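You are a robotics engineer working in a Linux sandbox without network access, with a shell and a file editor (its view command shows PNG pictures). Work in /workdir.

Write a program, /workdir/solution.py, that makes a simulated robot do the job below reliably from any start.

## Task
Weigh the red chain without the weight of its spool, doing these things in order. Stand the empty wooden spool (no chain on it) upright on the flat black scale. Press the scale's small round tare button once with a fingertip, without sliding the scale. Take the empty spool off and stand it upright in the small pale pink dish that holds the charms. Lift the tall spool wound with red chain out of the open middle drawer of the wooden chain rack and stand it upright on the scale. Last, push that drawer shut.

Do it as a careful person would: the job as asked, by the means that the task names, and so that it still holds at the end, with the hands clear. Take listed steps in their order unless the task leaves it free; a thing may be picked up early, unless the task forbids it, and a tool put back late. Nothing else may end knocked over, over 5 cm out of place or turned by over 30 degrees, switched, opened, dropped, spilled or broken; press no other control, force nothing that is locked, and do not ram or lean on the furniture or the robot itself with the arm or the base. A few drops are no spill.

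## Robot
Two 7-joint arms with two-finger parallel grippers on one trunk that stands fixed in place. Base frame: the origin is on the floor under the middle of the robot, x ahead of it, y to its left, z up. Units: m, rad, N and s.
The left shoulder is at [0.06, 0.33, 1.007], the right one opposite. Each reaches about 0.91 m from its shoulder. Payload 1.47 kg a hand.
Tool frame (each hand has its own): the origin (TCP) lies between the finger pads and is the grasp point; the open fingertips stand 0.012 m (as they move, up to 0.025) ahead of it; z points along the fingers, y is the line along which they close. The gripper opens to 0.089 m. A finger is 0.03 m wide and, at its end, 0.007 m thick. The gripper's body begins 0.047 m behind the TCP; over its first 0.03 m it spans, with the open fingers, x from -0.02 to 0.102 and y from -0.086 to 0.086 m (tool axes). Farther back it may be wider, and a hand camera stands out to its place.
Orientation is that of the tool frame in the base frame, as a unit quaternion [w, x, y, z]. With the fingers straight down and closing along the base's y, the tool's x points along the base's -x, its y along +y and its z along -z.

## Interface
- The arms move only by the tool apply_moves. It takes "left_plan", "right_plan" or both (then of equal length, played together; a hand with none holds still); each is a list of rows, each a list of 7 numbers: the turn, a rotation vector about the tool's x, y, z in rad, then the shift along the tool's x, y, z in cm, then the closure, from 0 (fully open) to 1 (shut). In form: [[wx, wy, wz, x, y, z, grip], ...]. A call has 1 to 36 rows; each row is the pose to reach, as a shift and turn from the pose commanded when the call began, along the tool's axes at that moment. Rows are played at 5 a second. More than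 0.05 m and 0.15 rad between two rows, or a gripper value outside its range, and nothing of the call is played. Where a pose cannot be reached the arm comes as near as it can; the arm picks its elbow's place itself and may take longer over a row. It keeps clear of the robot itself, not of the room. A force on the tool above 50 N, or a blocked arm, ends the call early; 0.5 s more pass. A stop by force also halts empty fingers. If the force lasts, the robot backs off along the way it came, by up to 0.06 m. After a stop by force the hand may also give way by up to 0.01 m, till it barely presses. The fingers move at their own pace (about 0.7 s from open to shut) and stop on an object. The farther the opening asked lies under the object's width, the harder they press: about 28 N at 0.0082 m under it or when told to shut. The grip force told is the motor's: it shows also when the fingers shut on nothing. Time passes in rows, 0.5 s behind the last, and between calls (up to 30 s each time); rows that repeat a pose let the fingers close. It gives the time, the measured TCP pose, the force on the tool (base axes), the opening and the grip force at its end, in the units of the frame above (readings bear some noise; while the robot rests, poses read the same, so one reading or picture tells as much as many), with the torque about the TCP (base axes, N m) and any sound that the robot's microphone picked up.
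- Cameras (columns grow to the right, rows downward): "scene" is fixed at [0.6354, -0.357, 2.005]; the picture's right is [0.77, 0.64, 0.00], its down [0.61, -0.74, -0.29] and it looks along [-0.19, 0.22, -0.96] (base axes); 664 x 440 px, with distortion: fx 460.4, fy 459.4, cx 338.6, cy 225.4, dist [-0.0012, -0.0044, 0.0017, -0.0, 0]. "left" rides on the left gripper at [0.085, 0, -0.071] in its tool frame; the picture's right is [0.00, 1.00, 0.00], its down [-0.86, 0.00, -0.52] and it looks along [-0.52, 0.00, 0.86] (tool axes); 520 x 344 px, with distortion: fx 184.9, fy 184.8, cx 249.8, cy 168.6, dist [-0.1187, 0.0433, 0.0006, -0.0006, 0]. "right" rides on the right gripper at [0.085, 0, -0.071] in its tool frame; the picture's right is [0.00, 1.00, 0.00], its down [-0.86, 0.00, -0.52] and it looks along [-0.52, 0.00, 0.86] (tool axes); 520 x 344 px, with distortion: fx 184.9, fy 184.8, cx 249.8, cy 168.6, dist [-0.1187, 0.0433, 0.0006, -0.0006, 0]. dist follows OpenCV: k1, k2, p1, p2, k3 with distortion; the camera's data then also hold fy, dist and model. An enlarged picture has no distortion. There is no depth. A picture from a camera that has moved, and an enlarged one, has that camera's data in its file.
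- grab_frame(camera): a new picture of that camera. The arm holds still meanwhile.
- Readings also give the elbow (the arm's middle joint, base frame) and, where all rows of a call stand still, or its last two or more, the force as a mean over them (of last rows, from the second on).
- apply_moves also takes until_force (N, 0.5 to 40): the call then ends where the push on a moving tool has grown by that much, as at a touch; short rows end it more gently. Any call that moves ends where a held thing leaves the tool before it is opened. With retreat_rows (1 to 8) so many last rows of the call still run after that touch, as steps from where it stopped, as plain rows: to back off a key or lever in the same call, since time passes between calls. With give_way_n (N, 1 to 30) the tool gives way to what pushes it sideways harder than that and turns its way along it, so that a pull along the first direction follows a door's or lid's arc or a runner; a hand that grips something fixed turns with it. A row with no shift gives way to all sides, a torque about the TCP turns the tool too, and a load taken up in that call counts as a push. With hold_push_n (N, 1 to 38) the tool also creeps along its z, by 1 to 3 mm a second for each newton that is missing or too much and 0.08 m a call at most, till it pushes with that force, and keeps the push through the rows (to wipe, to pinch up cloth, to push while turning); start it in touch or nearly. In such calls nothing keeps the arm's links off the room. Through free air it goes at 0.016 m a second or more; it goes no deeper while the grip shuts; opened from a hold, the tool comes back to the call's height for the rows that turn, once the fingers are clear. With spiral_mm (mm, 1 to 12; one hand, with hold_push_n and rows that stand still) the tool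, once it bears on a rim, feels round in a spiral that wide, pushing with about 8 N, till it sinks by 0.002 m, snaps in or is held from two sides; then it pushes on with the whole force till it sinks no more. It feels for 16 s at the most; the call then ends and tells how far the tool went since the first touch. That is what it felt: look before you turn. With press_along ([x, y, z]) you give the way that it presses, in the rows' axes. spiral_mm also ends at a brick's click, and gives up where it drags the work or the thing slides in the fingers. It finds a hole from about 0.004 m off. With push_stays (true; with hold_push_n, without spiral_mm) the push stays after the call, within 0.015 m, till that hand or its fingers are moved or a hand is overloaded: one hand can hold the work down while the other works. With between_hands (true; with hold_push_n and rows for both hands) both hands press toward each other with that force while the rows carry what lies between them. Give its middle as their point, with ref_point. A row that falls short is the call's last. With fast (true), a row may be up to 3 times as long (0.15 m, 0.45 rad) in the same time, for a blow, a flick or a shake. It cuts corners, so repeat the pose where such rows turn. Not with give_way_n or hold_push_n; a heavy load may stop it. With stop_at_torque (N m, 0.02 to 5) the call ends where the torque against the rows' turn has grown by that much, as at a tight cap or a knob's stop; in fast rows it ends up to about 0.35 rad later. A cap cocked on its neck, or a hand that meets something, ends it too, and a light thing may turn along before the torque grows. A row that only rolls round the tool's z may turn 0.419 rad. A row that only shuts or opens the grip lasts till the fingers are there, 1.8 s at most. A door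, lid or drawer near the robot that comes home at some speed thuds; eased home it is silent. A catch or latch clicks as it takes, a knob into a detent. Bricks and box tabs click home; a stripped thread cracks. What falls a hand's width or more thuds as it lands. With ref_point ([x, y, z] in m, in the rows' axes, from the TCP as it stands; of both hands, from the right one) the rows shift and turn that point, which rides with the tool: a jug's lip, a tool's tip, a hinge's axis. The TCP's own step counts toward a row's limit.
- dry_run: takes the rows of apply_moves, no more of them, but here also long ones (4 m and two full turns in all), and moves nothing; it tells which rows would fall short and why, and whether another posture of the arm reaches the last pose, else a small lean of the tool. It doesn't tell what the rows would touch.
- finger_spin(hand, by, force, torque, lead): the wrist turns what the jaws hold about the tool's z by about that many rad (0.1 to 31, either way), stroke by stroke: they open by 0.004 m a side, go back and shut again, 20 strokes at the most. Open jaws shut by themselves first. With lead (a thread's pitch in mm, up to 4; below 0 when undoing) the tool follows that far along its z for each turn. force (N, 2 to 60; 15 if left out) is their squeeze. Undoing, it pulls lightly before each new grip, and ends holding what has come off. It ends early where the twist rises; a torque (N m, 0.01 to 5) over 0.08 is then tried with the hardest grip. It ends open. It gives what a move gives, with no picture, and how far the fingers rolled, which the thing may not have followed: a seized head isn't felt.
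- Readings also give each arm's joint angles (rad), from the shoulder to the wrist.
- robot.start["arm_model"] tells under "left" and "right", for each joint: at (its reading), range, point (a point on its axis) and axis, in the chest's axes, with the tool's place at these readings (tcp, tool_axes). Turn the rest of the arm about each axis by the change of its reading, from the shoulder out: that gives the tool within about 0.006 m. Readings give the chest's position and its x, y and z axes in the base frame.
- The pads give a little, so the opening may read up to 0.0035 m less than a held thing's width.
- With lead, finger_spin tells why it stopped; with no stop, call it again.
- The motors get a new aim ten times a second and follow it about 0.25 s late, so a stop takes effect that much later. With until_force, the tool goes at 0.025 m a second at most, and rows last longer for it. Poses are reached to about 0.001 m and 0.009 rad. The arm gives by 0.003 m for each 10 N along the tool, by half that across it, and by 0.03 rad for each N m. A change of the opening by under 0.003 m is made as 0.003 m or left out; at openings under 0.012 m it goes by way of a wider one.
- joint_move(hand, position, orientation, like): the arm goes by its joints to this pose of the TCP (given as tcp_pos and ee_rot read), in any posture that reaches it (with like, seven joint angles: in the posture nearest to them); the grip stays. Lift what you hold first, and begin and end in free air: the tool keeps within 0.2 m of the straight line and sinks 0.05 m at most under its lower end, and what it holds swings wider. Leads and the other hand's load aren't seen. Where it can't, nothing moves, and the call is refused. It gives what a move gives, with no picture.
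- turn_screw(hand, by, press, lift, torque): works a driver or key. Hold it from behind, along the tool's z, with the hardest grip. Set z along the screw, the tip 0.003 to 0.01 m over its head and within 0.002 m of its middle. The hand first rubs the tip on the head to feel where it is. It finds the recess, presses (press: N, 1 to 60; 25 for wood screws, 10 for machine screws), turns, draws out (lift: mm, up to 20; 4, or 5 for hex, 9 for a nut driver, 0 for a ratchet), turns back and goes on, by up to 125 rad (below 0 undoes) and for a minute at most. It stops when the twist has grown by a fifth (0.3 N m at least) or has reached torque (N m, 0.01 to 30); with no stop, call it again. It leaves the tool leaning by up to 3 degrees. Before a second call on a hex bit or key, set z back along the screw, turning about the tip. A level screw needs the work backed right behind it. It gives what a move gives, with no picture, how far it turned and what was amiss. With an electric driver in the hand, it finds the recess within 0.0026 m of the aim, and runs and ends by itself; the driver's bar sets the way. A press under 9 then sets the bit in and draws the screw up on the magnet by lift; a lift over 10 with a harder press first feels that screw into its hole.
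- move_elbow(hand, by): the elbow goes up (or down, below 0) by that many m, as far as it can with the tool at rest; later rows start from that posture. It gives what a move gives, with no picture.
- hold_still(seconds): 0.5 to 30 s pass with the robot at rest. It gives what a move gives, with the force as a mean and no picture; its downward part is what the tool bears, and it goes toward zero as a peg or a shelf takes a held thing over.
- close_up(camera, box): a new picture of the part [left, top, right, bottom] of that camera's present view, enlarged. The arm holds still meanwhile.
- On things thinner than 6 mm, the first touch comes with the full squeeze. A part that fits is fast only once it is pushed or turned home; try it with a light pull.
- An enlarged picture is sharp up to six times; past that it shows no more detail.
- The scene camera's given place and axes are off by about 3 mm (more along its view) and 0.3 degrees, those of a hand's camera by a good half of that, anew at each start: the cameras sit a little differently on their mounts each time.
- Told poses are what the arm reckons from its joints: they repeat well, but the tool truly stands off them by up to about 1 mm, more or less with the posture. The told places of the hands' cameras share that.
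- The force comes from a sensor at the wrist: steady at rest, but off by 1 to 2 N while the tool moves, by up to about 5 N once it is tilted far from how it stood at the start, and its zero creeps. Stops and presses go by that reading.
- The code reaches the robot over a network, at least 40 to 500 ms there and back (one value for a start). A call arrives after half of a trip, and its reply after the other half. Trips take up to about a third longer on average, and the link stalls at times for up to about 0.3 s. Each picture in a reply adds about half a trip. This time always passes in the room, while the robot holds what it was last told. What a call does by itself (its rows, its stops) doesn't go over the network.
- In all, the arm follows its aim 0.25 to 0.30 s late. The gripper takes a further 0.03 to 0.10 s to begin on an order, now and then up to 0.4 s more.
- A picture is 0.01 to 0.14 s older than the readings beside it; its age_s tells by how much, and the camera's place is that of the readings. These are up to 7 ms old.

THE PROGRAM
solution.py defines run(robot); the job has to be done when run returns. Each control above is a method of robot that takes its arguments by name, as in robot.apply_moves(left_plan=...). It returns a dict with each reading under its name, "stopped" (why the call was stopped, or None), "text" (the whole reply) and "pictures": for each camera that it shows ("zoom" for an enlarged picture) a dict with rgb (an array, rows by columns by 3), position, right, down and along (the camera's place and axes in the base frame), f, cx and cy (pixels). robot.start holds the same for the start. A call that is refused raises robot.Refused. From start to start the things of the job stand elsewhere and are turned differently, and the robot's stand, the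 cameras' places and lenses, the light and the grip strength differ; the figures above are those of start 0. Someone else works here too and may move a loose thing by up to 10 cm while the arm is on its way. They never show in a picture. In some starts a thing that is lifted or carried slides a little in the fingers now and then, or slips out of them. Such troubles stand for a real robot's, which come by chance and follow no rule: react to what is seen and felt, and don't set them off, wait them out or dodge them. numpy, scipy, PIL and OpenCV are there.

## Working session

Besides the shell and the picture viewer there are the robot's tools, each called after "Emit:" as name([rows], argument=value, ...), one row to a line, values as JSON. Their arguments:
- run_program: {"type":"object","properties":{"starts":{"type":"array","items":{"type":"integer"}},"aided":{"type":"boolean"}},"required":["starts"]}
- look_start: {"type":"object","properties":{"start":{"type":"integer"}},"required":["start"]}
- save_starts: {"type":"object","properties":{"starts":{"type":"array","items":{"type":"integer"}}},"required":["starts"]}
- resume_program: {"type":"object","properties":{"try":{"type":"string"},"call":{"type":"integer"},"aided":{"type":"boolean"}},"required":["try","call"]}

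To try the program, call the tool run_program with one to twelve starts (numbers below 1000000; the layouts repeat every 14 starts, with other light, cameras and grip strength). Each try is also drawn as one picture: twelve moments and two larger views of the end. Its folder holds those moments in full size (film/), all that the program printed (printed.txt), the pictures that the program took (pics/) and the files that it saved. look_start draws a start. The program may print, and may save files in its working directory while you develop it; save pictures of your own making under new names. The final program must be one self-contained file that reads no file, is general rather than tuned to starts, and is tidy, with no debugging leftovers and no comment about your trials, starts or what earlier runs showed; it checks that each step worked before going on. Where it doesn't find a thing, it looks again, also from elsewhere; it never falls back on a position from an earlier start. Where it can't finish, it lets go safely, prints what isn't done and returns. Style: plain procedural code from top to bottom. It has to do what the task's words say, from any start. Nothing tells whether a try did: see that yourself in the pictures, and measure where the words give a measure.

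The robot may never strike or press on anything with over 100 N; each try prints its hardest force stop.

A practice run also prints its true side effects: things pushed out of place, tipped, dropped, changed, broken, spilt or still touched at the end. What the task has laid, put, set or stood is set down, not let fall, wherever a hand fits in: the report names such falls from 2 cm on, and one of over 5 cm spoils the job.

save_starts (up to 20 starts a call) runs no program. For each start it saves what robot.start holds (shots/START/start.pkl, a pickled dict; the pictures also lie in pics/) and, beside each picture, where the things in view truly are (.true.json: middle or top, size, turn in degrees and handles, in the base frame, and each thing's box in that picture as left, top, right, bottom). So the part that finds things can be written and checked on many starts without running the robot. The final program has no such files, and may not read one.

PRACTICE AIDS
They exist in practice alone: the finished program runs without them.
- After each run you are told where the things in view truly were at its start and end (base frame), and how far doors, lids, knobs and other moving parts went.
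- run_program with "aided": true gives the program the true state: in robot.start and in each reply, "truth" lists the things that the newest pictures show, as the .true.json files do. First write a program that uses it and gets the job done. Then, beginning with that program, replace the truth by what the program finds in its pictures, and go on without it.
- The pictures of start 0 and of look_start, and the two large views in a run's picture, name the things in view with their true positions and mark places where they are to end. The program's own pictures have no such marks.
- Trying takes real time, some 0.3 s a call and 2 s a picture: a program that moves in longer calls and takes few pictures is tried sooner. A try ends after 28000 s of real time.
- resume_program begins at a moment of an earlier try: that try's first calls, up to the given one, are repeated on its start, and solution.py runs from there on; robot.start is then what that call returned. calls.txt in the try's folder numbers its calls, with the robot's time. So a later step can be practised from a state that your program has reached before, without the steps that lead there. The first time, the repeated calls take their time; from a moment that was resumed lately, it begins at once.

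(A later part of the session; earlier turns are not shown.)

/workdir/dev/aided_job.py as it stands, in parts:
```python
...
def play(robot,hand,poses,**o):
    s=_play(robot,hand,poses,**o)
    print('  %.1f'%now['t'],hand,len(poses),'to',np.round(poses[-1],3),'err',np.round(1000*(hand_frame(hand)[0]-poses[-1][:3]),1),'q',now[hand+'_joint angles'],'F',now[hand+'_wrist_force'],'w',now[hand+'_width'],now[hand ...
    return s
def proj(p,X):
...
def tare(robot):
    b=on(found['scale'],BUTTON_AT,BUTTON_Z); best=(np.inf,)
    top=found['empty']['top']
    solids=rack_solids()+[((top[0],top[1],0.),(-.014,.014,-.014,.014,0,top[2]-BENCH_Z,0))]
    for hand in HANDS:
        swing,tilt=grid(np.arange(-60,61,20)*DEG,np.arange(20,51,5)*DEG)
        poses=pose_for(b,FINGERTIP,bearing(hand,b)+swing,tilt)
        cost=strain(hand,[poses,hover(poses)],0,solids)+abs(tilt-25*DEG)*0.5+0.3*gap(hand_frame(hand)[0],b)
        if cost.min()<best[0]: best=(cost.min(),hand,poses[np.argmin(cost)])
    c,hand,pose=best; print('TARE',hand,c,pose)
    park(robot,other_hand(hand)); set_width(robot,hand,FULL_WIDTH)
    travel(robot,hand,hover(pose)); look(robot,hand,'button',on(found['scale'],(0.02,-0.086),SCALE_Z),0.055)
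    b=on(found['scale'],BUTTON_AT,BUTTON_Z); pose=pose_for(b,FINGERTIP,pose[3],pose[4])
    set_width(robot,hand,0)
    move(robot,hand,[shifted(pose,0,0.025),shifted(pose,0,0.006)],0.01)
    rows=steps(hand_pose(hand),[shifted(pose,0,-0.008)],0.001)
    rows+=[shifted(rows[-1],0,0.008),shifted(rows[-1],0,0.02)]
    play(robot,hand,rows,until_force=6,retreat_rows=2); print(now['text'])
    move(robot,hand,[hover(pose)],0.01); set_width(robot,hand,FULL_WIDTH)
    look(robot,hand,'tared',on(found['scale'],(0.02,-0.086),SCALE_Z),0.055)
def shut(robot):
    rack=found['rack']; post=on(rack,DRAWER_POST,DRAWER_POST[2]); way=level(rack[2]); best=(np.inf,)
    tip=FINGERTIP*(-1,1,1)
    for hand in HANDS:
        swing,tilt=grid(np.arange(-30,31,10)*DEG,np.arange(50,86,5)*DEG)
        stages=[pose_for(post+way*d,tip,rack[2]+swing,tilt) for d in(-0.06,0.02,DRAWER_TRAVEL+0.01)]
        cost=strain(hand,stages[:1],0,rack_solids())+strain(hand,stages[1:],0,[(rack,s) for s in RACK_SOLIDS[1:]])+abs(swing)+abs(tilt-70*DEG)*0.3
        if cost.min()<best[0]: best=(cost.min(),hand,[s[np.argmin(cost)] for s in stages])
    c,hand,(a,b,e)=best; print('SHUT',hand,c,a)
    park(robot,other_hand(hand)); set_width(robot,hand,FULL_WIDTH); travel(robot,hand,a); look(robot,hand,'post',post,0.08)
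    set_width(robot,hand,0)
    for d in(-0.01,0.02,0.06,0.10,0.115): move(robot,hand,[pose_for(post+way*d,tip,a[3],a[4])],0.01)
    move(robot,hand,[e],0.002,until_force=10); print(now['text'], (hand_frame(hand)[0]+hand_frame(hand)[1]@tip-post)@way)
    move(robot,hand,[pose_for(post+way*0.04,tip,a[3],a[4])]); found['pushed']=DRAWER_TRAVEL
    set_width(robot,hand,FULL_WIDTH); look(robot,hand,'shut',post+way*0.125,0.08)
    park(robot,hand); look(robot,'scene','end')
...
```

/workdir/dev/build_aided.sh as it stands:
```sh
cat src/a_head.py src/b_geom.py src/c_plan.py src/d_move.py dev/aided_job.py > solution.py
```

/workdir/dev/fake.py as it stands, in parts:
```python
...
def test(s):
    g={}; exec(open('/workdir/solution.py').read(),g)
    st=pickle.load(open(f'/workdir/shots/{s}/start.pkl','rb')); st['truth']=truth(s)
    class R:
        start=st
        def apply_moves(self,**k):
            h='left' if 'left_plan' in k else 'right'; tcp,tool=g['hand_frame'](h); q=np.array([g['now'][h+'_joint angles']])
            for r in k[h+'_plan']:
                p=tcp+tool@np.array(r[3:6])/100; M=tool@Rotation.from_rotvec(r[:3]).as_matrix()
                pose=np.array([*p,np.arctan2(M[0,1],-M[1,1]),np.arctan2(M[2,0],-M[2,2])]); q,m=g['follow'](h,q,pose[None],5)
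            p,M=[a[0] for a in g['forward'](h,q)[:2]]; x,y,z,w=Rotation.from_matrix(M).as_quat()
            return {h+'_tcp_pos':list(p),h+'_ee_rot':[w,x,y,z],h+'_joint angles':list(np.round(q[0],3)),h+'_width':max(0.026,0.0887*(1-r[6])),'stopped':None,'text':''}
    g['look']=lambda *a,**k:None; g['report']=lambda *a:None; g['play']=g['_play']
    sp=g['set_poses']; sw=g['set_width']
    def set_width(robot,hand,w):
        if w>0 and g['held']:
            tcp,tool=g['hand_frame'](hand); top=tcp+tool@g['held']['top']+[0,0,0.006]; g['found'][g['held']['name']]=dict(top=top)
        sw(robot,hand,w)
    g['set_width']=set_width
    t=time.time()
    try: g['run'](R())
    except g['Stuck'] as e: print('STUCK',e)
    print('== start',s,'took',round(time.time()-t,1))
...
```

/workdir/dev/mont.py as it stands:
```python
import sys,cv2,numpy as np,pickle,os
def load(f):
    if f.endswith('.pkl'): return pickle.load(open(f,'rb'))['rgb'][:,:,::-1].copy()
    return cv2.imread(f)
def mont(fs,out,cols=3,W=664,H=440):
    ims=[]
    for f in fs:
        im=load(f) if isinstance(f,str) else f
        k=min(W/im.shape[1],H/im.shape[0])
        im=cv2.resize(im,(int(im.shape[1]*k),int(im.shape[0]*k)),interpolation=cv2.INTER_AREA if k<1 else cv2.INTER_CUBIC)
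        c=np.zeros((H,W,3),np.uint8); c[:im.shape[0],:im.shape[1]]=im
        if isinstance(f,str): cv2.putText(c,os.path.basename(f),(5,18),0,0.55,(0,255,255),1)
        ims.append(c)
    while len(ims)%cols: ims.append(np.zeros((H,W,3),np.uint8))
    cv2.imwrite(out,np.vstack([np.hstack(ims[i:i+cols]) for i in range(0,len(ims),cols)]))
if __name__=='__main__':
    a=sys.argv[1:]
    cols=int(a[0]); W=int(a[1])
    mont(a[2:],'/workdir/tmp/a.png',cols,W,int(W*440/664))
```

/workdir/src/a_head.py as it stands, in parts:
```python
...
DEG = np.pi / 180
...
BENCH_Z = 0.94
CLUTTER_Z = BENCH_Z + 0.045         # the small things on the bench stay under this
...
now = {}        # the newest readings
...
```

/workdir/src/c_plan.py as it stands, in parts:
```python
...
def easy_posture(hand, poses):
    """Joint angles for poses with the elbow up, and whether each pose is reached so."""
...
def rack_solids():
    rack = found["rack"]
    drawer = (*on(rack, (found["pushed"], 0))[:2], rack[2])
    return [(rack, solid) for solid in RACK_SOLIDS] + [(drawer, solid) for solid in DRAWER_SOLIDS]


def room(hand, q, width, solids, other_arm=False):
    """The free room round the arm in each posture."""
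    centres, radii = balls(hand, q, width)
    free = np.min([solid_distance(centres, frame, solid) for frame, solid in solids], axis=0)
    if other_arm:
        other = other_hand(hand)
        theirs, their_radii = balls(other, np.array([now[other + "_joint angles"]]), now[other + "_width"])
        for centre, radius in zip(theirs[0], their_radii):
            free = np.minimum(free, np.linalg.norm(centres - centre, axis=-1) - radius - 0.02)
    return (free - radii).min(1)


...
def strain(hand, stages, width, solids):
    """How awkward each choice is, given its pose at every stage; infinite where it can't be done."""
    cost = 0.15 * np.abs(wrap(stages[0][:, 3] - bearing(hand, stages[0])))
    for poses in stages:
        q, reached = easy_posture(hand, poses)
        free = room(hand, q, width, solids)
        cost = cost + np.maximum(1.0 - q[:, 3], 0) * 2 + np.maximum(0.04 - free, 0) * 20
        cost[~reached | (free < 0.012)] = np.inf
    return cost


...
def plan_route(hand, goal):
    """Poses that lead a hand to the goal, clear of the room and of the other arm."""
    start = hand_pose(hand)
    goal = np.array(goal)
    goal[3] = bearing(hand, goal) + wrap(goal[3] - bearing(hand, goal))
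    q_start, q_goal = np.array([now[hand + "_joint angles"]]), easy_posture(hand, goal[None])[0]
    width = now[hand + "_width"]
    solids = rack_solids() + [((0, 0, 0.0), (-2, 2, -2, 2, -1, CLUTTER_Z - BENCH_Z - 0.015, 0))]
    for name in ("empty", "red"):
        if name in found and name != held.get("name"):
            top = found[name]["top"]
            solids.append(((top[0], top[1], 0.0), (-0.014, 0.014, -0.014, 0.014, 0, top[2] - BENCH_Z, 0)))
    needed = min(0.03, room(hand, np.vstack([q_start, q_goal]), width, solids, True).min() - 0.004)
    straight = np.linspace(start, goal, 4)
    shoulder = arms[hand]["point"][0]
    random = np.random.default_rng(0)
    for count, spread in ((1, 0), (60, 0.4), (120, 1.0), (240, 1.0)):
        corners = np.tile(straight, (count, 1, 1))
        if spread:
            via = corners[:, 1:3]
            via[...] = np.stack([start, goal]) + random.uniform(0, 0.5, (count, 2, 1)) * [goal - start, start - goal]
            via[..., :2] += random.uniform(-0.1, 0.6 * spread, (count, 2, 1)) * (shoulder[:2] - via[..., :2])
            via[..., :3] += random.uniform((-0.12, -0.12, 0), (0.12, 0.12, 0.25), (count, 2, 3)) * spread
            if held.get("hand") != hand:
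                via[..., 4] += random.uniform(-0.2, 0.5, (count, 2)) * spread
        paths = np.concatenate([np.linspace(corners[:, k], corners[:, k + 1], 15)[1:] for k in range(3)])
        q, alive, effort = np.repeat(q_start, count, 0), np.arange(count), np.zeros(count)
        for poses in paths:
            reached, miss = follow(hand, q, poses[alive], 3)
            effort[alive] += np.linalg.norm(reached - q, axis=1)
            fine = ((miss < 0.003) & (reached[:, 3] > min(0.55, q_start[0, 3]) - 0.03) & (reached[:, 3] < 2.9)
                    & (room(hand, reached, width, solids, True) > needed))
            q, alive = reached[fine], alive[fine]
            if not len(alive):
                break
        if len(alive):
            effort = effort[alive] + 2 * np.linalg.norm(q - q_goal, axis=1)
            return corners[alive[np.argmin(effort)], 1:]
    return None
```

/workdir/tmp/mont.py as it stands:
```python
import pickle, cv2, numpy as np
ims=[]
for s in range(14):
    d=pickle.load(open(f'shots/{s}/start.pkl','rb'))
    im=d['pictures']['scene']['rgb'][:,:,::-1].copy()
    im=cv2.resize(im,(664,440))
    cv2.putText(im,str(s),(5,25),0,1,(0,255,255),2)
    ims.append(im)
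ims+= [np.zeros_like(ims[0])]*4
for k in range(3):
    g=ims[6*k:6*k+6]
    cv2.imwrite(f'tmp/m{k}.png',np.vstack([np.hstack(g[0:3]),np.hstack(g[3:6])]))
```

Emit:
run_program(starts=[0], aided=true)

```text
start 0: the program ran to its end; ended at 140 s after 103 calls; force stops 2, the hardest at 53 N; side effects: middle spool tipped; picture: runs/006_start0/film.png
truly, at the start (base frame, m): empty spool middle [0.477, -0.414, 0.962], turned -57.0 degrees; bench scale pan top [0.685, -0.162, 0.958], turned 91.0 degrees; bench scale tare button middle [0.788, -0.106, 0.959], slid to -0.0 (shut 0.0, open 0.002); charm dish top [0.701, -0.33, 0.944], turned 63.0 degrees; red enamel chain spool middle [0.596, 0.152, 1.109], turned -90.0 degrees; middle chain drawer middle [0.571, 0.209, 1.106], slid to 0.125 (shut 0.0, open 0.125); bench scale middle [0.703, -0.162, 0.949], turned 91.0 degrees; green bead chain middle [0.529, 0.105, 1.123]; blue enamel chain middle [0.529, 0.125, 1.124]; red enamel chain middle [0.53, 0.145, 1.125]; rainbow enamel chain middle [0.53, 0.165, 1.127]; green enamel chain middle [0.53, 0.204, 1.126]; gold figaro chain middle [0.53, 0.223, 1.125]; gold rolo chain middle [0.529, 0.243, 1.124]; gold wheat chain middle [0.53, 0.265, 1.127]; gold ring chain middle [0.53, 0.303, 1.125]
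truly, at the end (base frame, m): empty spool middle [0.701, -0.329, 0.968], turned -45.0 degrees; bench scale pan top [0.685, -0.162, 0.958], turned 91.0 degrees; bench scale tare button middle [0.788, -0.106, 0.959], slid to -0.0 (shut 0.0, open 0.002); charm dish top [0.701, -0.33, 0.944], turned 63.0 degrees; red enamel chain spool middle [0.658, -0.109, 0.972], turned 50.0 degrees; middle chain drawer middle [0.696, 0.209, 1.106], slid to 0.0 (shut 0.0, open 0.125); bench scale middle [0.703, -0.162, 0.949], turned 91.0 degrees; double gold curb chain middle [0.655, 0.363, 1.128]; fine gold chain middle [0.654, 0.344, 1.124]; gold bar chain middle [0.655, 0.322, 1.124]; gold ring chain middle [0.655, 0.303, 1.125]; posy of silk roses middle [0.613, 0.551, 1.121], turned -90.0 degrees; gold cable chain middle [0.655, 0.283, 1.126]; gold wheat chain middle [0.655, 0.264, 1.127]; gold rope chain middle [0.689, 0.367, 1.246]; small gold paperclip chain middle [0.69, 0.347, 1.248]
truly, parts that move: bench scale tare button slides from 0 (shut) to 2 (open) mm: -0 at the start, -0 to -0 on the way, -0 at the end; middle chain drawer slides from 0 (shut) to 125 (open) mm: 125 at the start, -0 to 125 on the way, 0 at the end
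.4] w 0.0883 0.0  []
  124.6 left 6 to [ 0.483  0.029  1.134 -0.     1.222] err [-0.4  0.2 -0.2] q [-0.22, -0.569, 0.841, 2.353, -1.047, 0.351, 1.618] F [-0.1, -1.1, -0.1] w 0.0 23.1  []
  126.2 left 5 to [ 0.513  0.029  1.134 -0.     1.222] err [-0.8 -0.7  0.4] q [-0.344, -0.49, 0.918, 2.276, -1.122, 0.342, 1.662] F [-2.2, -1.2, 0.0] w 0.0 21.6  []
  128.0 left 6 to [0.553 0.029 1.134 0.    1.222] err [0.4 0.8 0.2] q [-0.536, -0.38, 1.051, 2.169, -1.281, 0.323, 1.758] F [-1.0, -1.5, 0.3] w 0.0 22.0  []
  129.6 left 5 to [0.593 0.029 1.134 0.    1.222] err [ 0.4 -0.6 -0.4] q [-0.712, -0.187, 1.248, 2.042, -1.422, 0.424, 1.785] F [-0.9, -0.3, 0.0] w 0.0 22.2  []
  130.8 left 3 to [0.608 0.029 1.134 0.    1.222] err [-0.4 -0.5 -0.1] q [-0.771, -0.054, 1.356, 1.993, -1.51, 0.524, 1.775] F [-2.7, -0.6, 0.0] w 0.0 22.1  []
  133.0 left 12 to [0.628 0.029 1.134 0.    1.222] err [-9.8 -0.1  0.9] q [-0.738, 0.072, 1.377, 1.965, -1.611, 0.621, 1.791] F [-0.5, -1.2, 0.0] w 0.0 22.9 stopped in row 9 (left hand): the force on the tool changed by as much as was asked; the commanded pose now lies on the row's line, as far along as the tool got ['heard: click']
t: 133.0
left_tcp_pos: [0.6185, 0.0289, 1.1347]
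left_ee_rot: [0.0, 0.819, 0.0, 0.574]
left_wrist_force: [-0.5, -1.2, 0.0]
left_moment: [0.06, -0.04, 0.19]
left_width: 0.0
left_grasp_force: 22.9
left_joint angles: [-0.738, 0.072, 1.377, 1.965, -1.611, 0.621, 1.791]
left_elbow: [0.1182, 0.313, 1.2989]
right_tcp_pos: [0.2805, -0.4832, 1.247]
right_ee_rot: [0.027, 0.95, -0.3, 0.086]
right_wrist_force: [0.1, -0.3, 0.3]
right_moment: [0.05, 0.01, 0.02]
right_width: 0.0485
right_grasp_force: 0.1
right_joint angles: [-0.335, -0.661, -0.124, 1.822, -0.11, 1.799, 0.14]
right_elbow: [-0.0731, -0.2901, 1.2701]
left joints allow a turn about the tool's z of: [4.712, -1.222]
chest position: [0.0, -0.0001, 1.0068]
chest axes: [[1.0, 0.0, 0.0], [0.0, 1.0, 0.0001], [0.0, -0.0001, 1.0]]
heard: click
stops so far: 2, the hardest at 53 N
stopped in row 9 (left hand): the force on the tool changed by as much as was asked; the commanded pose now lies on the row's line, as far along as the tool got 0.12523781413804935
  135.0 left 7 to [0.533 0.029 1.134 0.    1.222] err [ 0.8  1.1 -0.9] q [-0.45, -0.443, 0.983, 2.227, -1.192, 0.312, 1.705] F [-0.2, -1.0, 0.0] w 0.0 22.7  []
  140.3 left 13 to [0.329 0.354 1.247 0.087 0.175] err [-0.2 -0.4  0.3] q [0.356, -0.672, -0.201, 1.813, -0.176, 1.813, 0.216] F [-0.2, -0.2, 0.2] w 0.0887 0.1  []
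```

```bash
cd /workdir && sed -e 's/ q \[[^]]*\]//' runs/006_start0/printed.txt | cut -c1-330 | grep -v "^left_\|^right_\|^chest" | head -120; ls runs/006_start0
```

```text
CARRY empty scale right 0.0 [ 0.477 -0.414  0.982 -0.199  0.524] 0.3
  3.8 left 14 to [ 0.321  0.217  1.269 -1.467  0.09 ] err [-0.1  0.4 -0.3] F [0.1, 0.2, 0.1] w 0.0887 0.1  []
  7.2 left 14 to [0.329 0.354 1.247 0.087 0.175] err [ 0.4 -0.5 -0.1] F [0.1, -0.5, 0.2] w 0.0887 0.0  []
  12.9 right 16 to [ 0.367 -0.296  1.159  1.36   0.279] err [-0.3  0.3 -0. ] F [-0.1, 0.5, 0.6] w 0.0488 0.0  []
  16.5 right 15 to [ 0.448 -0.408  1.042 -0.199  0.524] err [ 0.1 -0.   0.1] F [-0.1, 0.2, 0.9] w 0.0488 0.1  []
  18.8 right 8 to [ 0.477 -0.414  0.982 -0.199  0.524] err [ 0.1 -0.3 -0.5] F [-0.5, -0.1, 1.0] w 0.0488 0.0  []
   TRUTH empty [0.477, -0.414, 0.962] tilt 0 [0.94, 0.983] at None in tool 
   TRUTH empty [0.477, -0.415, 0.962] tilt 0 [0.94, 0.984] at None in tool [-10.2   0.7  16.8]
  23.3 right 10 to [ 0.448 -0.408  1.042 -0.199  0.524] err [ 0.  -0.3  0.8] F [0.0, 0.2, 0.7] w 0.0264 27.6  []
   TRUTH empty [0.447, -0.409, 1.023] tilt 1 [1.001, 1.045] at None in tool [-10.7   0.7  16.8]
SET [ 0.685 -0.162  1.     0.262  0.524] 0.0
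  27.3 right 16 to [ 0.657 -0.17   1.06   0.262  0.524] err [ 0.6 -0.3 -0. ] F [-0.1, -0.5, 1.4] w 0.0264 28.3  []
   TRUTH empty [0.657, -0.171, 1.04] tilt 0 [1.018, 1.062] at None in tool [-10.4   0.6  17.2]
  29.8 right 8 to [ 0.685 -0.162  1.008  0.262  0.524] err [-0.5 -0.2 -0. ] F [-0.2, -0.1, 1.6] w 0.0264 27.4  []
  32.9 right 15 to [ 0.685 -0.162  0.994  0.262  0.524] err [-0.1 -0.7  5.5] F [0.0, -0.5, 2.0] w 0.0264 27.5 stopped in row 13 (right hand): the force on the tool changed by as much as was asked; the commanded pose now lies on the row's line, as far along as the tool got []
   TRUTH empty [0.685, -0.163, 0.98] tilt 0 [0.958, 1.001] at None in tool [-10.    0.1  16.8]
  36.8 right 9 to [ 0.657 -0.17   1.06   0.262  0.524] err [ 0.1  1.5 -0.4] F [0.0, 0.0, 1.3] w 0.0485 0.1  []
   TRUTH empty [0.685, -0.163, 0.98] tilt 0 [0.958, 1.001] at None in tool 
TARE right 0.04384877291211398 [ 0.7917105  -0.1033613   0.98818435  0.30036681  0.43633231]
  40.7 right 7 to [ 0.763 -0.112  1.048  0.3    0.436] err [ 0.2 -0.1  0.1] F [0.0, 0.1, 0.9] w 0.0883 0.1  []
  44.9 right 8 to [ 0.792 -0.103  0.994  0.3    0.436] err [-0.6 -0.5 -0.2] F [-0.2, -0.3, 1.4] w 0.0 21.7  []
  49.3 right 16 to [ 0.792 -0.103  1.     0.3    0.436] err [-0.3 -0.1  6.3] F [-0.2, -0.1, 1.2] w 0.0 21.6  ['heard: click']
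t: 49.3
right joints allow a turn about the tool's z of: [3.142, -3.316]
a touch in row 14; it went on from row 15
heard: click
  51.3 right 7 to [ 0.763 -0.112  1.048  0.3    0.436] err [0.8 0.1 0.8] F [-0.3, 0.2, 0.8] w 0.0 21.9  []
CARRY empty dish right 0.0 [ 0.685 -0.163  1.     0.261  0.524] 0.2
  57.2 right 7 to [ 0.656 -0.171  1.06   0.261  0.524] err [-0.6  0.  -0.6] F [-0.2, 0.3, 0.9] w 0.0481 0.1  []
  59.6 right 8 to [ 0.685 -0.163  1.     0.261  0.524] err [0.4 0.7 1. ] F [-0.4, -0.3, 1.0] w 0.0481 0.1  []
   TRUTH empty [0.685, -0.163, 0.98] tilt 0 [0.958, 1.001] at None in tool 
   TRUTH empty [0.685, -0.162, 0.98] tilt 1 [0.958, 1.002] at None in tool [-11.1  -0.4  17.9]
  63.9 right 9 to [ 0.656 -0.171  1.06   0.261  0.524] err [ 0.2  0.1 -0.3] F [-0.2, 0.0, 1.0] w 0.0268 28.0  []
   TRUTH empty [0.656, -0.171, 1.038] tilt 1 [1.016, 1.061] at None in tool [-11.6   0.3  18.5]
SET [ 0.701 -0.33   0.988  0.     0.524] 0.0
  66.7 right 10 to [ 0.671 -0.33   1.048  0.     0.524] err [-1.  -0.6 -0.1] F [-0.4, -0.2, 1.2] w 0.0268 28.0  []
   TRUTH empty [0.67, -0.33, 1.027] tilt 1 [1.005, 1.049] at None in tool [-11.   -0.5  17.9]
  69.1 right 8 to [ 0.701 -0.33   0.996 -0.     0.524] err [-0.1  0.1 -0.3] F [-0.1, 0.1, 1.6] w 0.0268 27.7  []
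  72.1 right 15 to [ 0.701 -0.33   0.982  0.     0.524] err [0.4 0.  6.7] F [-0.2, 0.0, 2.0] w 0.0268 28.1 stopped in row 12 (right hand): the force on the tool changed by as much as was asked; the commanded pose now lies on the row's line, as far along as the tool got []
   TRUTH empty [0.701, -0.33, 0.968] tilt 1 [0.946, 0.99] at None in tool [-11.2  -0.   17.6]
  75.7 right 8 to [ 0.671 -0.33   1.048 -0.     0.524] err [-0.5  0.  -0.5] F [0.2, -0.1, 1.1] w 0.0485 0.0  []
   TRUTH empty [0.701, -0.329, 0.968] tilt 0 [0.946, 0.989] at None in tool 
CARRY red scale left 1.13 [0.598 0.152 1.131 0.    0.349] 0.1
  79.3 right 13 to [ 0.281 -0.485  1.247 -0.611  0.175] err [-1.2  1.4  0.2] F [0.1, 0.2, 0.2] w 0.0485 0.2  []
  83.6 left 10 to [ 0.479  0.152  1.253 -0.     0.733] err [ 0.2 -0.3  0.3] F [0.2, -0.5, 0.0] w 0.0395 0.1  []
  86.0 left 8 to [0.584 0.152 1.249 0.    0.716] err [-0.2  1.2 -0.5] F [0.2, -0.9, 0.1] w 0.0395 0.0  []
  88.1 left 7 to [0.595 0.152 1.171 0.    0.419] err [ 0.3 -1.1  0.3] F [0.2, -0.5, -0.1] w 0.0395 0.0  []
   TRUTH red [0.596, 0.152, 1.109] tilt 0 [1.08, 1.138] at None in tool 
  90.9 left 10 to [ 0.598  0.152  1.131 -0.     0.349] err [-0.1  0.5  0.2] F [0.1, -0.6, 0.0] w 0.0395 0.0  []
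   TRUTH red [0.596, 0.152, 1.109] tilt 1 [1.08, 1.139] at None in tool [-9.8  0.7 20.4]
  95.3 left 10 to [ 0.595  0.152  1.171 -0.     0.419] err [ 0.3  0.  -0.7] F [0.3, -0.6, -0.1] w 0.0268 27.7  []
   TRUTH red [0.594, 0.151, 1.149] tilt 4 [1.118, 1.179] at None in tool [-9.7  0.9 19.3]
  98.7 left 14 to [ 0.479  0.152  1.253 -0.     0.733] err [-0.1 -0.3  0.9] F [0.1, -0.7, -0.2] w 0.0268 28.0  []
   TRUTH red [0.485, 0.152, 1.233] tilt 22 [1.201, 1.265] at None in tool [-9.6 -0.2 20. ]
SET [ 0.664 -0.16   1.011 -0.33   0.524] 1.1318978247366518
  101.6 left 18 to [ 0.635 -0.15   1.071 -0.33   0.524] err [-76.8 189.2 138.4] F [-1.6, 3.8, 1.7] w 0.0268 28.0 stopped in row 10 (left hand): the force on the tool passed its limit at 53 N (the readings are from after the stop); the commanded pose is now the measured one []
  103.2 left 13 to [ 0.635 -0.15   1.071 -0.33   0.524] err [-50.2 147.5 107.4] F [-0.4, -1.6, 0.5] w 0.0228 25.1 stopped in row 5 (left hand): the force on the tool passed its limit at 50 N (the readings are from after the stop); the commanded pose is now the measured one []
  105.9 left 10 to [ 0.635 -0.15   1.071 -0.33   0.524] err [ 1.7  1.8 -2.2] F [0.2, -0.5, 0.0] w 0.0236 22.1  []
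   TRUTH red [0.609, -0.138, 1.086] tilt 114 [1.057, 1.115] at None in tool [-17.5  -1.  -29.6]
  108.3 left 8 to [ 0.664 -0.16   1.019 -0.33   0.524] err [-0.3 -0.4  0.5] F [0.1, -0.7, 0.1] w 0.0236 22.9  []
  112.1 left 16 to [ 0.664 -0.16   1.005 -0.33   0.524] err [0.2 0.6 0.4] F [0.1, -0.6, -0.1] w 0.0236 22.3  []
   TRUTH red [0.635, -0.15, 1.022] tilt 114 [0.994, 1.051] at None in tool [-18.2   0.3 -29.4]
  116.2 left 9 to [ 0.635 -0.15   1.071 -0.33   0.524] err [-0.   0.3  0.4] F [0.0, -0.5, 0.2] w 0.0477 0.1  []
MOVED red {'top': array([ 0.635, -0.15 ,  1.037])} {'top': array([ 0.658, -0.109,  1.   ])}
   TRUTH red [0.658, -0.109, 0.972] tilt 90 [0.957, 0.986] at None in tool 
SHUT left 0.18972782132602634 [0.43325677 0.029      1.13377107 0.         1.22173048]
  120.8 left 10 to [ 0.433  0.029  1.134 -0.     1.222] err [0.8 0.6 1. ] F [-0.2, -0.8, -0.4] w 0.0883 0.0  []
  124.6 left 6 to [ 0.483  0.029  1.134 -0.     1.222] err [-0.4  0.2 -0.2] F [-0.1, -1.1, -0.1] w 0.0 23.1  []
  126.2 left 5 to [ 0.513  0.029  1.134 -0.     1.222] err [-0.8 -0.7  0.4] F [-2.2, -1.2, 0.0] w 0.0 21.6  []
  128.0 left 6 to [0.553 0.029 1.134 0.    1.222] err [0.4 0.8 0.2] F [-1.0, -1.5, 0.3] w 0.0 22.0  []
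  129.6 left 5 to [0.593 0.029 1.134 0.    1.222] err [ 0.4 -0.6 -0.4] F [-0.9, -0.3, 0.0] w 0.0 22.2  []
  130.8 left 3 to [0.608 0.029 1.134 0.    1.222] err [-0.4 -0.5 -0.1] F [-2.7, -0.6, 0.0] w 0.0 22.1  []
  133.0 left 12 to [0.628 0.029 1.134 0.    1.222] err [-9.8 -0.1  0.9] F [-0.5, -1.2, 0.0] w 0.0 22.9 stopped in row 9 (left hand): the force on the tool changed by as much as was asked; the commanded pose now lies on the row's line, as far along as the tool got ['heard: click']
t: 133.0
left joints allow a turn about the tool's z of: [4.712, -1.222]
heard: click
stops so far: 2, the hardest at 53 N
stopped in row 9 (left hand): the force on the tool changed by as much as was asked; the commanded pose now lies on the row's line, as far along as the tool got 0.12523781413804935
  135.0 left 7 to [0.533 0.029 1.134 0.    1.222] err [ 0.8  1.1 -0.9] F [-0.2, -1.0, 0.0] w 0.0 22.7  []
  140.3 left 13 to [0.329 0.354 1.247 0.087 0.175] err [-0.2 -0.4  0.3] F [-0.2, -0.2, 0.2] w 0.0887 0.1  []
calls.txt
film
film.png
pics
printed.txt
solution.py
x_01_empty.pkl
x_02_empty_z.pkl
x_03_open.pkl
x_04_held.pkl
x_05_held_z.pkl
x_06_lifted.pkl
x_07_over_scale.pkl
x_08_over_scale_z.pkl
x_09_down.pkl
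x_10_placed.pkl
x_11_placed_z.pkl
x_12_button.pkl
x_13_button_z.pkl
x_14_tared.pkl
x_15_tared_z.pkl
x_16_empty.pkl
x_17_empty_z.pkl
x_18_open.pkl
x_19_held.pkl
x_20_held_z.pkl
x_21_lifted.pkl
x_22_over_dish.pkl
x_23_over_dish_z.pkl
x_24_down.pkl
x_25_placed.pkl
x_26_placed_z.pkl
x_27_front.pkl
x_28_red.pkl
x_29_red_z.pkl
x_30_red2.pkl
x_31_red2_z.pkl
x_32_held.pkl
x_33_held_z.pkl
x_34_lifted.pkl
x_35_lifted.pkl
x_36_over_scale.pkl
x_37_over_scale_z.pkl
x_38_down.pkl
x_39_placed.pkl
x_40_placed_z.pkl
x_41_post.pkl
x_42_post_z.pkl
x_43_shut.pkl
x_44_shut_z.pkl
x_45_end.pkl
```

View /workdir/runs/006_start0/film.png

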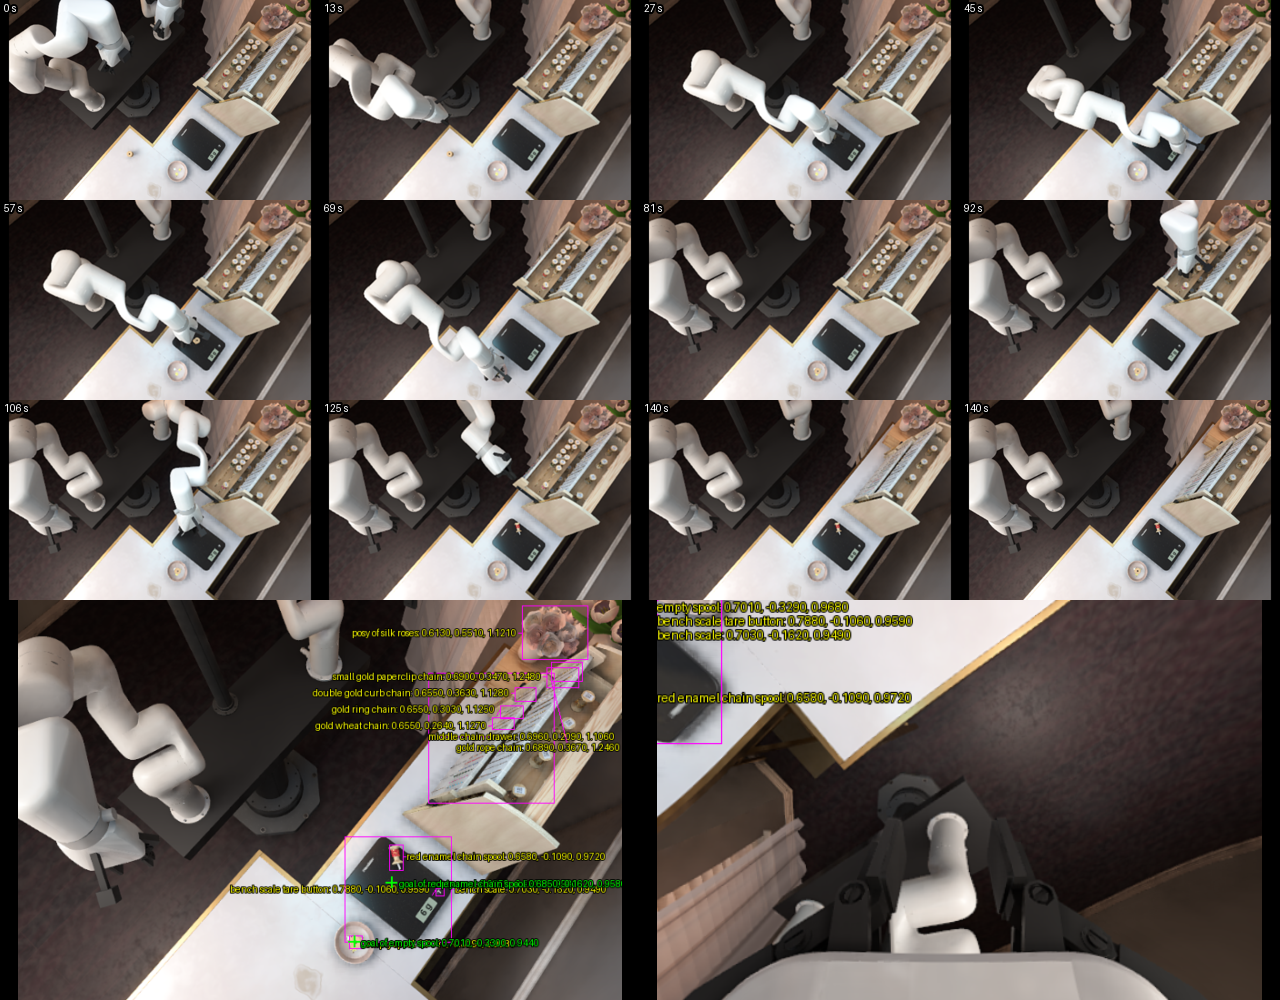

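```bash
cd /workdir && R=runs/006_start0; python dev/mont.py 4 400 $R/x_01_empty.pkl $R/x_02_empty_z.pkl $R/x_03_open.pkl $R/x_04_held.pkl $R/x_05_held_z.pkl $R/x_06_lifted.pkl $R/x_07_over_scale.pkl $R/x_09_down.pkl $R/x_10_placed.pkl $R/x_11_placed_z.pkl $R/x_12_button.pkl $R/x_13_button_z.pkl $R/x_15_tared_z.pkl $R/x_22_over_dish.pkl $R/x_25_placed.pkl $R/x_26_placed_z.pkl; tail -5 $R/calls.txt
```

```text
99 136.8 s apply_moves
100 136.9 s grab_frame
101 136.9 s close_up
102 140.3 s apply_moves
103 140.3 s grab_frame
```

View /workdir/tmp/a.png

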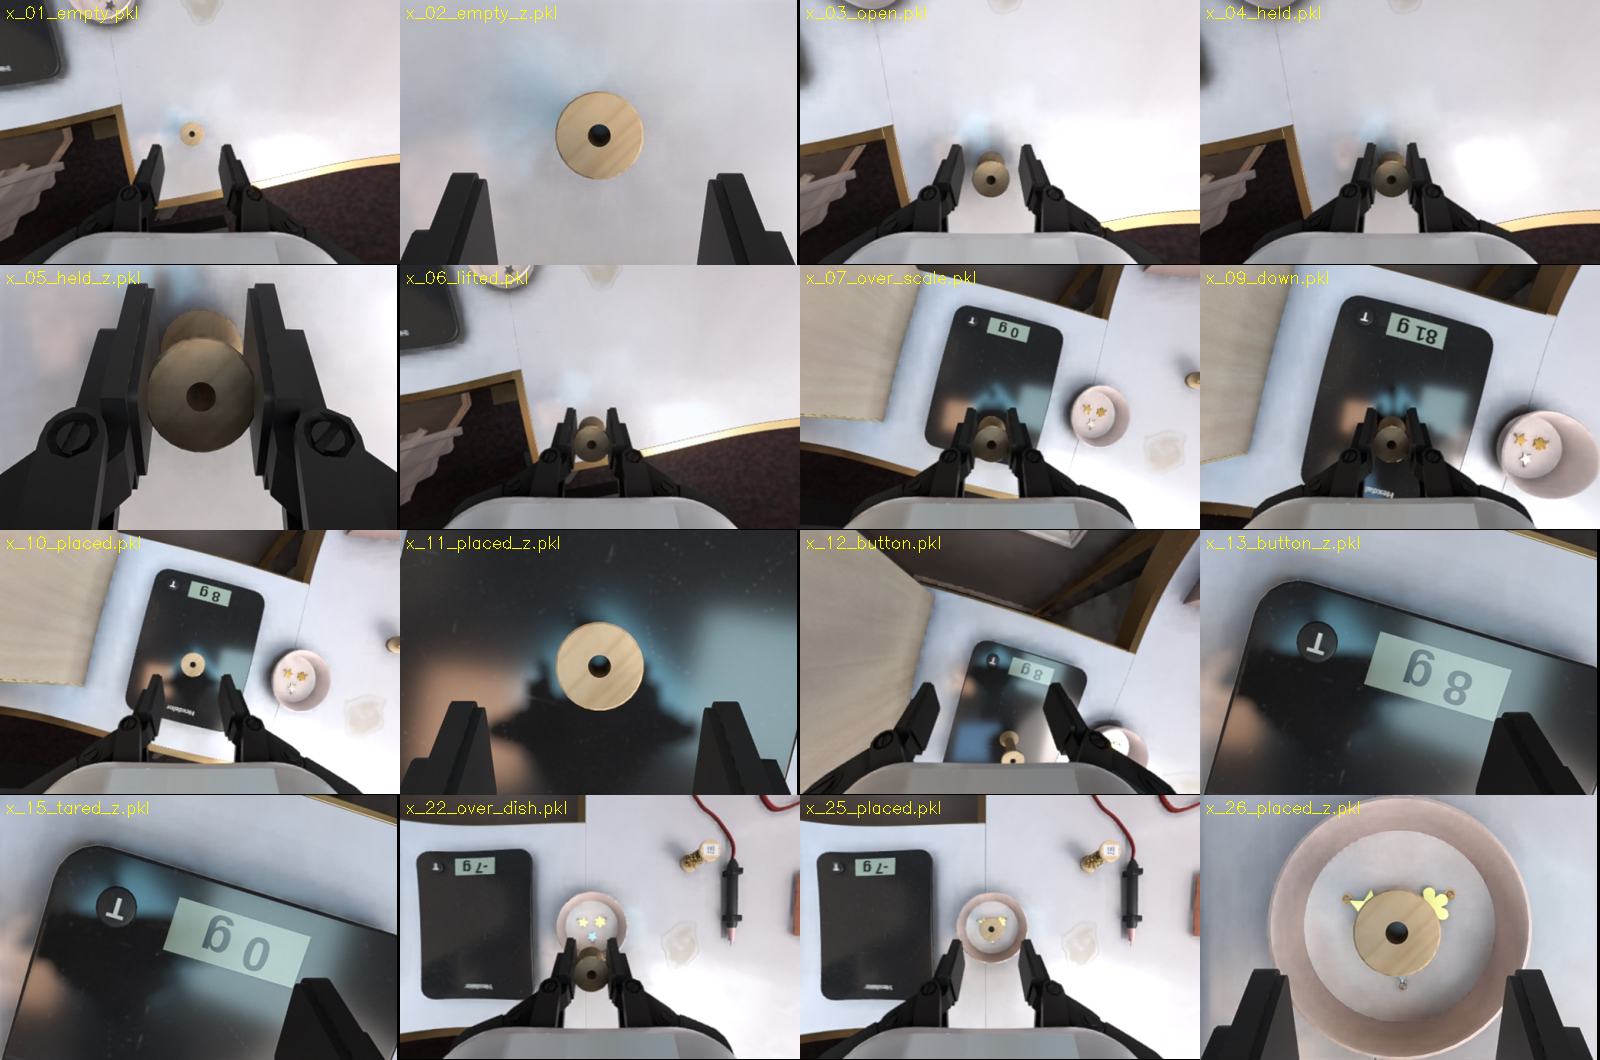

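```bash
cd /workdir && python - <<'E'
import re
s=open('src/c_plan.py').read()
s=s.replace('''"""The free room round the arm in each posture."""''','''"""The free room round each of the arm's balls, in each posture."""''')
s=s.replace("return (free - radii).min(1)","return free - radii")
s=s.replace("free = room(hand, q, width, solids)\n","free = room(hand, q, width, solids).min(1)\n")
s=s.replace("needed = min(0.03, room(hand, np.vstack([q_start, q_goal]), width, solids, True).min() - 0.004)","needed = np.minimum(0.03, room(hand, np.vstack([q_start, q_goal]), width, solids, True).min(0) - 0.004)")
s=s.replace("& (room(hand, reached, width, solids, True) > needed))","& (room(hand, reached, width, solids, True) > needed).all(1))")
s=s.replace("solids = rack_solids() + [((0, 0, 0.0), (-2, 2, -2, 2, -1, CLUTTER_Z - BENCH_Z - 0.015, 0))]","solids = rack_solids() + [((0, 0, 0.0), (0.2, 2, -2, 2, -1, CLUTTER_Z - BENCH_Z - 0.015, 0))]")
open('src/c_plan.py','w').write(s)
s=open('dev/aided_job.py').read()
s=s.replace("TRUE={}\n","TRUE={}\nLOG=open('log.txt','w')\n_print=print\ndef print(*a): _print(*a,file=LOG,flush=True)\n")
s=s.replace("now['text'].split('\\n') if 'sound' in l or 'reach' in l or 'hear' in l])","now['text'].split('\\n') if 'sound' in l or 'reach' in l or 'hear' in l] or '')")
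s=s.replace("; print(now['text'])\n","\n").replace("print(now['text'], (hand","print((hand").replace("'q',now[hand+'_joint angles'],","")
open('dev/aided_job.py','w').write(s)
E
sh dev/build_aided.sh; sed -i "s/    t=time.time()/    g['print']=print; t=time.time()/" dev/fake.py; cd tmp && python ../dev/fake.py 0 1 2 3 4 5 6 7 8 9 10 11 12 13 2>&1 | grep "STUCK\|==\|CARRY red\|Error"
```

```text
CARRY red scale left 1.13 [0.598 0.152 1.131 0.    0.349] 0.1
== start 0 took 4.4
STUCK the left hand finds no free way
== start 1 took 0.8
CARRY red scale left 2.42 [0.698 0.102 1.131 0.    0.349] 0.1
== start 2 took 4.2
CARRY red scale left 0.0 [0.598 0.352 1.131 0.    0.349] 0.1
== start 3 took 3.8
CARRY red scale left 0.1 [0.387 0.531 1.131 0.785 0.349] 0.1
== start 4 took 4.8
CARRY red scale left 1.59 [0.598 0.252 1.131 0.    0.349] 0.1
== start 5 took 4.0
CARRY red scale left 0.31 [0.648 0.402 1.131 0.    0.349] 0.1
== start 6 took 3.9
CARRY red scale left 0.89 [0.598 0.352 1.131 0.    0.349] 0.1
== start 7 took 4.2
CARRY red scale left 0.16 [0.422 0.567 1.131 0.785 0.349] 0.1
STUCK the left hand finds no free way
== start 8 took 4.8
CARRY red scale left 0.6 [0.387 0.46  1.131 0.785 0.349] 0.1
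== start 9 took 4.4
CARRY red scale left 0.19 [0.422 0.496 1.131 0.785 0.349] 0.1
== start 10 took 4.3
CARRY red scale right 0.25 [0.548 0.102 1.131 0.    0.349] 0.1
== start 11 took 4.2
CARRY red scale left 2.02 [0.598 0.352 1.131 0.    0.349] 0.1
== start 12 took 4.0
CARRY red bench left 0.31 [0.648 0.102 1.131 0.    0.349] 0.1
CARRY red scale right 0.0 [ 0.623 -0.177  0.983  0.264  0.524] 0.6
== start 13 took 5.5
```

```bash
cd /workdir/tmp && cat > dbg.py <<'E'
import sys
src=open('/workdir/dev/fake.py').read().replace("    except g['Stuck'] as e: print('STUCK',e)","    except g['Stuck'] as e: print('STUCK',e); globals()['G']=g").replace("    class R:","    _pr=g['plan_route']\n    def pr(h,goal):\n        r=_pr(h,goal)\n        if r is None: print('ROUTE',h,np.round(g['hand_pose'](h),3),np.round(goal,3),'other',np.round(g['hand_pose'](g['other_hand'](h)),3)); globals()['GOAL']=(h,goal)\n        return r\n    g['plan_route']=pr\n    class R:")
exec(src)
h,goal=GOAL; globals().update({k:v for k,v in G.items() if k not in('print',)})
q=np.vstack([[now[h+'_joint angles']],easy_posture(h,goal[None])[0]])
np.set_printoptions(precision=3,suppress=True,linewidth=200)
print(q); print(room(h,q,now[h+'_width'],rack_solids(),True))
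E
python dbg.py 1; python dbg.py 8
```

```text
CARRY empty scale right 0.0 [ 0.486 -0.643  0.982 -0.633  0.524] 0.4
ROUTE left [ 0.32   0.009  1.293 -3.142  0.   ] [ 0.326  0.283  1.247 -0.175  0.436] other [ 2.650e-01 -2.880e-01  1.294e+00  3.140e+00 -2.000e-03]
STUCK the left hand finds no free way
== start 1 took 0.8
[[ 0.787  0.131  0.127  0.873 -0.019  2.138 -2.239]
 [ 0.175 -0.87  -0.     2.049 -0.     1.527  0.   ]]
[[0.229 0.232 0.223 0.222 0.246 0.137 0.141 0.126 0.114 0.089 0.124 0.129 0.139 0.173 0.177 0.184 0.164 0.184 0.186 0.175 0.169 0.161 0.041 0.047 0.052 0.057 0.063 0.068 0.109 0.148 0.187 0.225
  0.247 0.228]
 [0.188 0.186 0.182 0.183 0.206 0.091 0.088 0.081 0.072 0.046 0.082 0.08  0.078 0.132 0.129 0.127 0.088 0.085 0.082 0.107 0.134 0.135 0.041 0.038 0.053 0.082 0.117 0.156 0.126 0.08  0.047 0.038
  0.048 0.058]]
CARRY empty scale left 0.16 [ 0.754  0.056  0.982 -0.376  0.524] 0.6
SET [0.6   0.388 1.    1.154 0.524] 0.1569599617381743
TARE left 0.13366288119491898 [0.72038719 0.36425494 0.98774323 0.3976687  0.34906585]
CARRY empty dish left 0.3 [0.6   0.388 1.    1.154 0.698] 0.2
SET [0.863 0.339 0.988 0.36  0.698] 0.05231879270337523
CARRY red scale left 0.16 [0.422 0.567 1.131 0.785 0.349] 0.1
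SET [0.6   0.39  1.009 1.154 0.349] 0.1565290294576034
SHUT left 0.18680411600242317 [0.39189729 0.36294902 1.13377107 0.78539816 1.22173048]
0.1349999999999996
ROUTE left [0.463 0.434 1.134 0.785 1.222] [0.281 0.485 1.247 0.611 0.175] other [ 0.281 -0.485  1.247 -0.611  0.175]
STUCK the left hand finds no free way
== start 8 took 5.3
[[ 2.302  1.004 -2.503  2.752 -0.447  0.204  1.044]
 [-0.611 -0.643  0.     1.816 -0.     1.793  0.   ]]
[[0.085 0.087 0.102 0.128 0.157 0.083 0.084 0.1   0.125 0.149 0.151 0.181 0.212 0.151 0.182 0.212 0.236 0.277 0.319 0.195 0.203 0.166 0.231 0.233 0.236 0.239 0.242 0.251 0.259 0.294 0.315 0.335
  0.356 0.307]
 [0.217 0.23  0.228 0.238 0.252 0.198 0.202 0.194 0.189 0.167 0.202 0.204 0.206 0.23  0.245 0.253 0.22  0.223 0.225 0.252 0.215 0.164 0.231 0.225 0.218 0.212 0.206 0.2   0.207 0.217 0.227 0.237
  0.247 0.25 ]]
```

```bash
cd /workdir && python - <<'E'
s=open('src/c_plan.py').read()
s=s.replace("    needed = np.minimum(0.03, room(hand, np.vstack([q_start, q_goal]), width, solids, True).min(0) - 0.004)\n","    at_ends = room(hand, np.vstack([q_start, q_goal]), width, solids, True).min(0)\n")
s=s.replace("    for count, spread in ((1, 0), (60, 0.4), (120, 1.0), (240, 1.0)):\n","    for count, spread, margin in ((1, 0, 0.03), (60, 0.4, 0.03), (150, 1, 0.03), (150, 0.6, 0.018), (400, 1, 0.01)):\n        needed = np.minimum(margin, at_ends - 0.004)\n")
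s=s.replace("        cost = cost + np.maximum(1.0 - q[:, 3], 0) * 2 + np.maximum(0.04 - free, 0) * 20\n        cost[~reached | (free < 0.012)] = np.inf","        cost = (cost + 2 * np.maximum(1.0 - q[:, 3], 0) + 2 * np.maximum(0.6 - q[:, 5], 0)\n                + 20 * np.maximum(0.04 - free, 0))\n        cost[~reached | (free < 0.012)] = np.inf")
open('src/c_plan.py','w').write(s)
s=open('dev/aided_job.py').read()
s=s.replace("np.arange(50,86,5)*DEG)","np.arange(45,86,5)*DEG)").replace("abs(tilt-70*DEG)*0.3","abs(tilt-60*DEG)*0.3")
open('dev/aided_job.py','w').write(s)
E
sh dev/build_aided.sh; cd tmp && python ../dev/fake.py 0 1 2 3 4 5 6 7 8 9 10 11 12 13 2>&1 | grep "STUCK\|==\|SHUT\|Error"; python dbg.py 1 2>&1 | head -5
```

```text
SHUT right 0.2156150256339477 [0.43258142 0.029      1.13850962 0.         1.04719755]
== start 0 took 4.7
SHUT right 0.23226211603080477 [ 0.48312994 -0.071       1.14565685  0.          0.78539816]
== start 1 took 5.7
SHUT left 0.20690914059954993 [ 0.53255586 -0.021       1.14090498  0.          0.95993109]
== start 2 took 4.6
SHUT right 0.3591245120210003 [0.43390142 0.229      1.13146395 0.         1.30899694]
== start 3 took 4.5
SHUT left 0.2934220668526588 [0.35680761 0.32685934 1.14565685 0.78539816 0.78539816]
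== start 4 took 6.5
SHUT left 0.21531242318794683 [0.43312994 0.129      1.14565685 0.         0.78539816]
== start 5 took 4.4
SHUT left 0.49305640450135124 [0.48353816 0.27433406 1.14565685 0.17453293 0.78539816]
== start 6 took 4.2
SHUT right 0.35904794416733327 [0.43390142 0.229      1.13146395 0.         1.30899694]
== start 7 took 5.1
SHUT left 0.26166109130944243 [0.39153129 0.36258302 1.14329345 0.78539816 0.87266463]
STUCK the left hand finds no free way
== start 8 took 6.5
SHUT left 0.6943136500915573 [0.3619157  0.25501963 1.12706166 0.95993109 1.48352986]
STUCK the left hand finds no free way
== start 9 took 6.0
SHUT left 0.6040714329132092 [0.3969157  0.29101963 1.12706166 0.95993109 1.48352986]
== start 10 took 4.5
SHUT right 0.2128342945527632 [ 0.38258142 -0.021       1.13850962  0.          1.04719755]
== start 11 took 4.3
SHUT right 0.35903876680600016 [0.43390142 0.229      1.13146395 0.         1.30899694]
== start 12 took 4.3
SHUT left 0.2216768961010433 [ 0.48255586 -0.021       1.14090498  0.          0.95993109]
== start 13 took 5.6
CARRY empty scale right 0.09 [ 0.486 -0.643  0.982 -0.633  0.349] 0.3
SET [ 0.774 -0.361  1.    -0.044  0.349] 0.0
TARE right 0.03680557296277825 [ 0.77607713 -0.48016118  0.98818435 -0.20654279  0.43633231]
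CARRY empty dish right 0.09 [ 0.774 -0.361  1.    -0.044  0.349] 0.2
SET [ 0.61  -0.653  0.988 -0.531  0.349] 0.0
```

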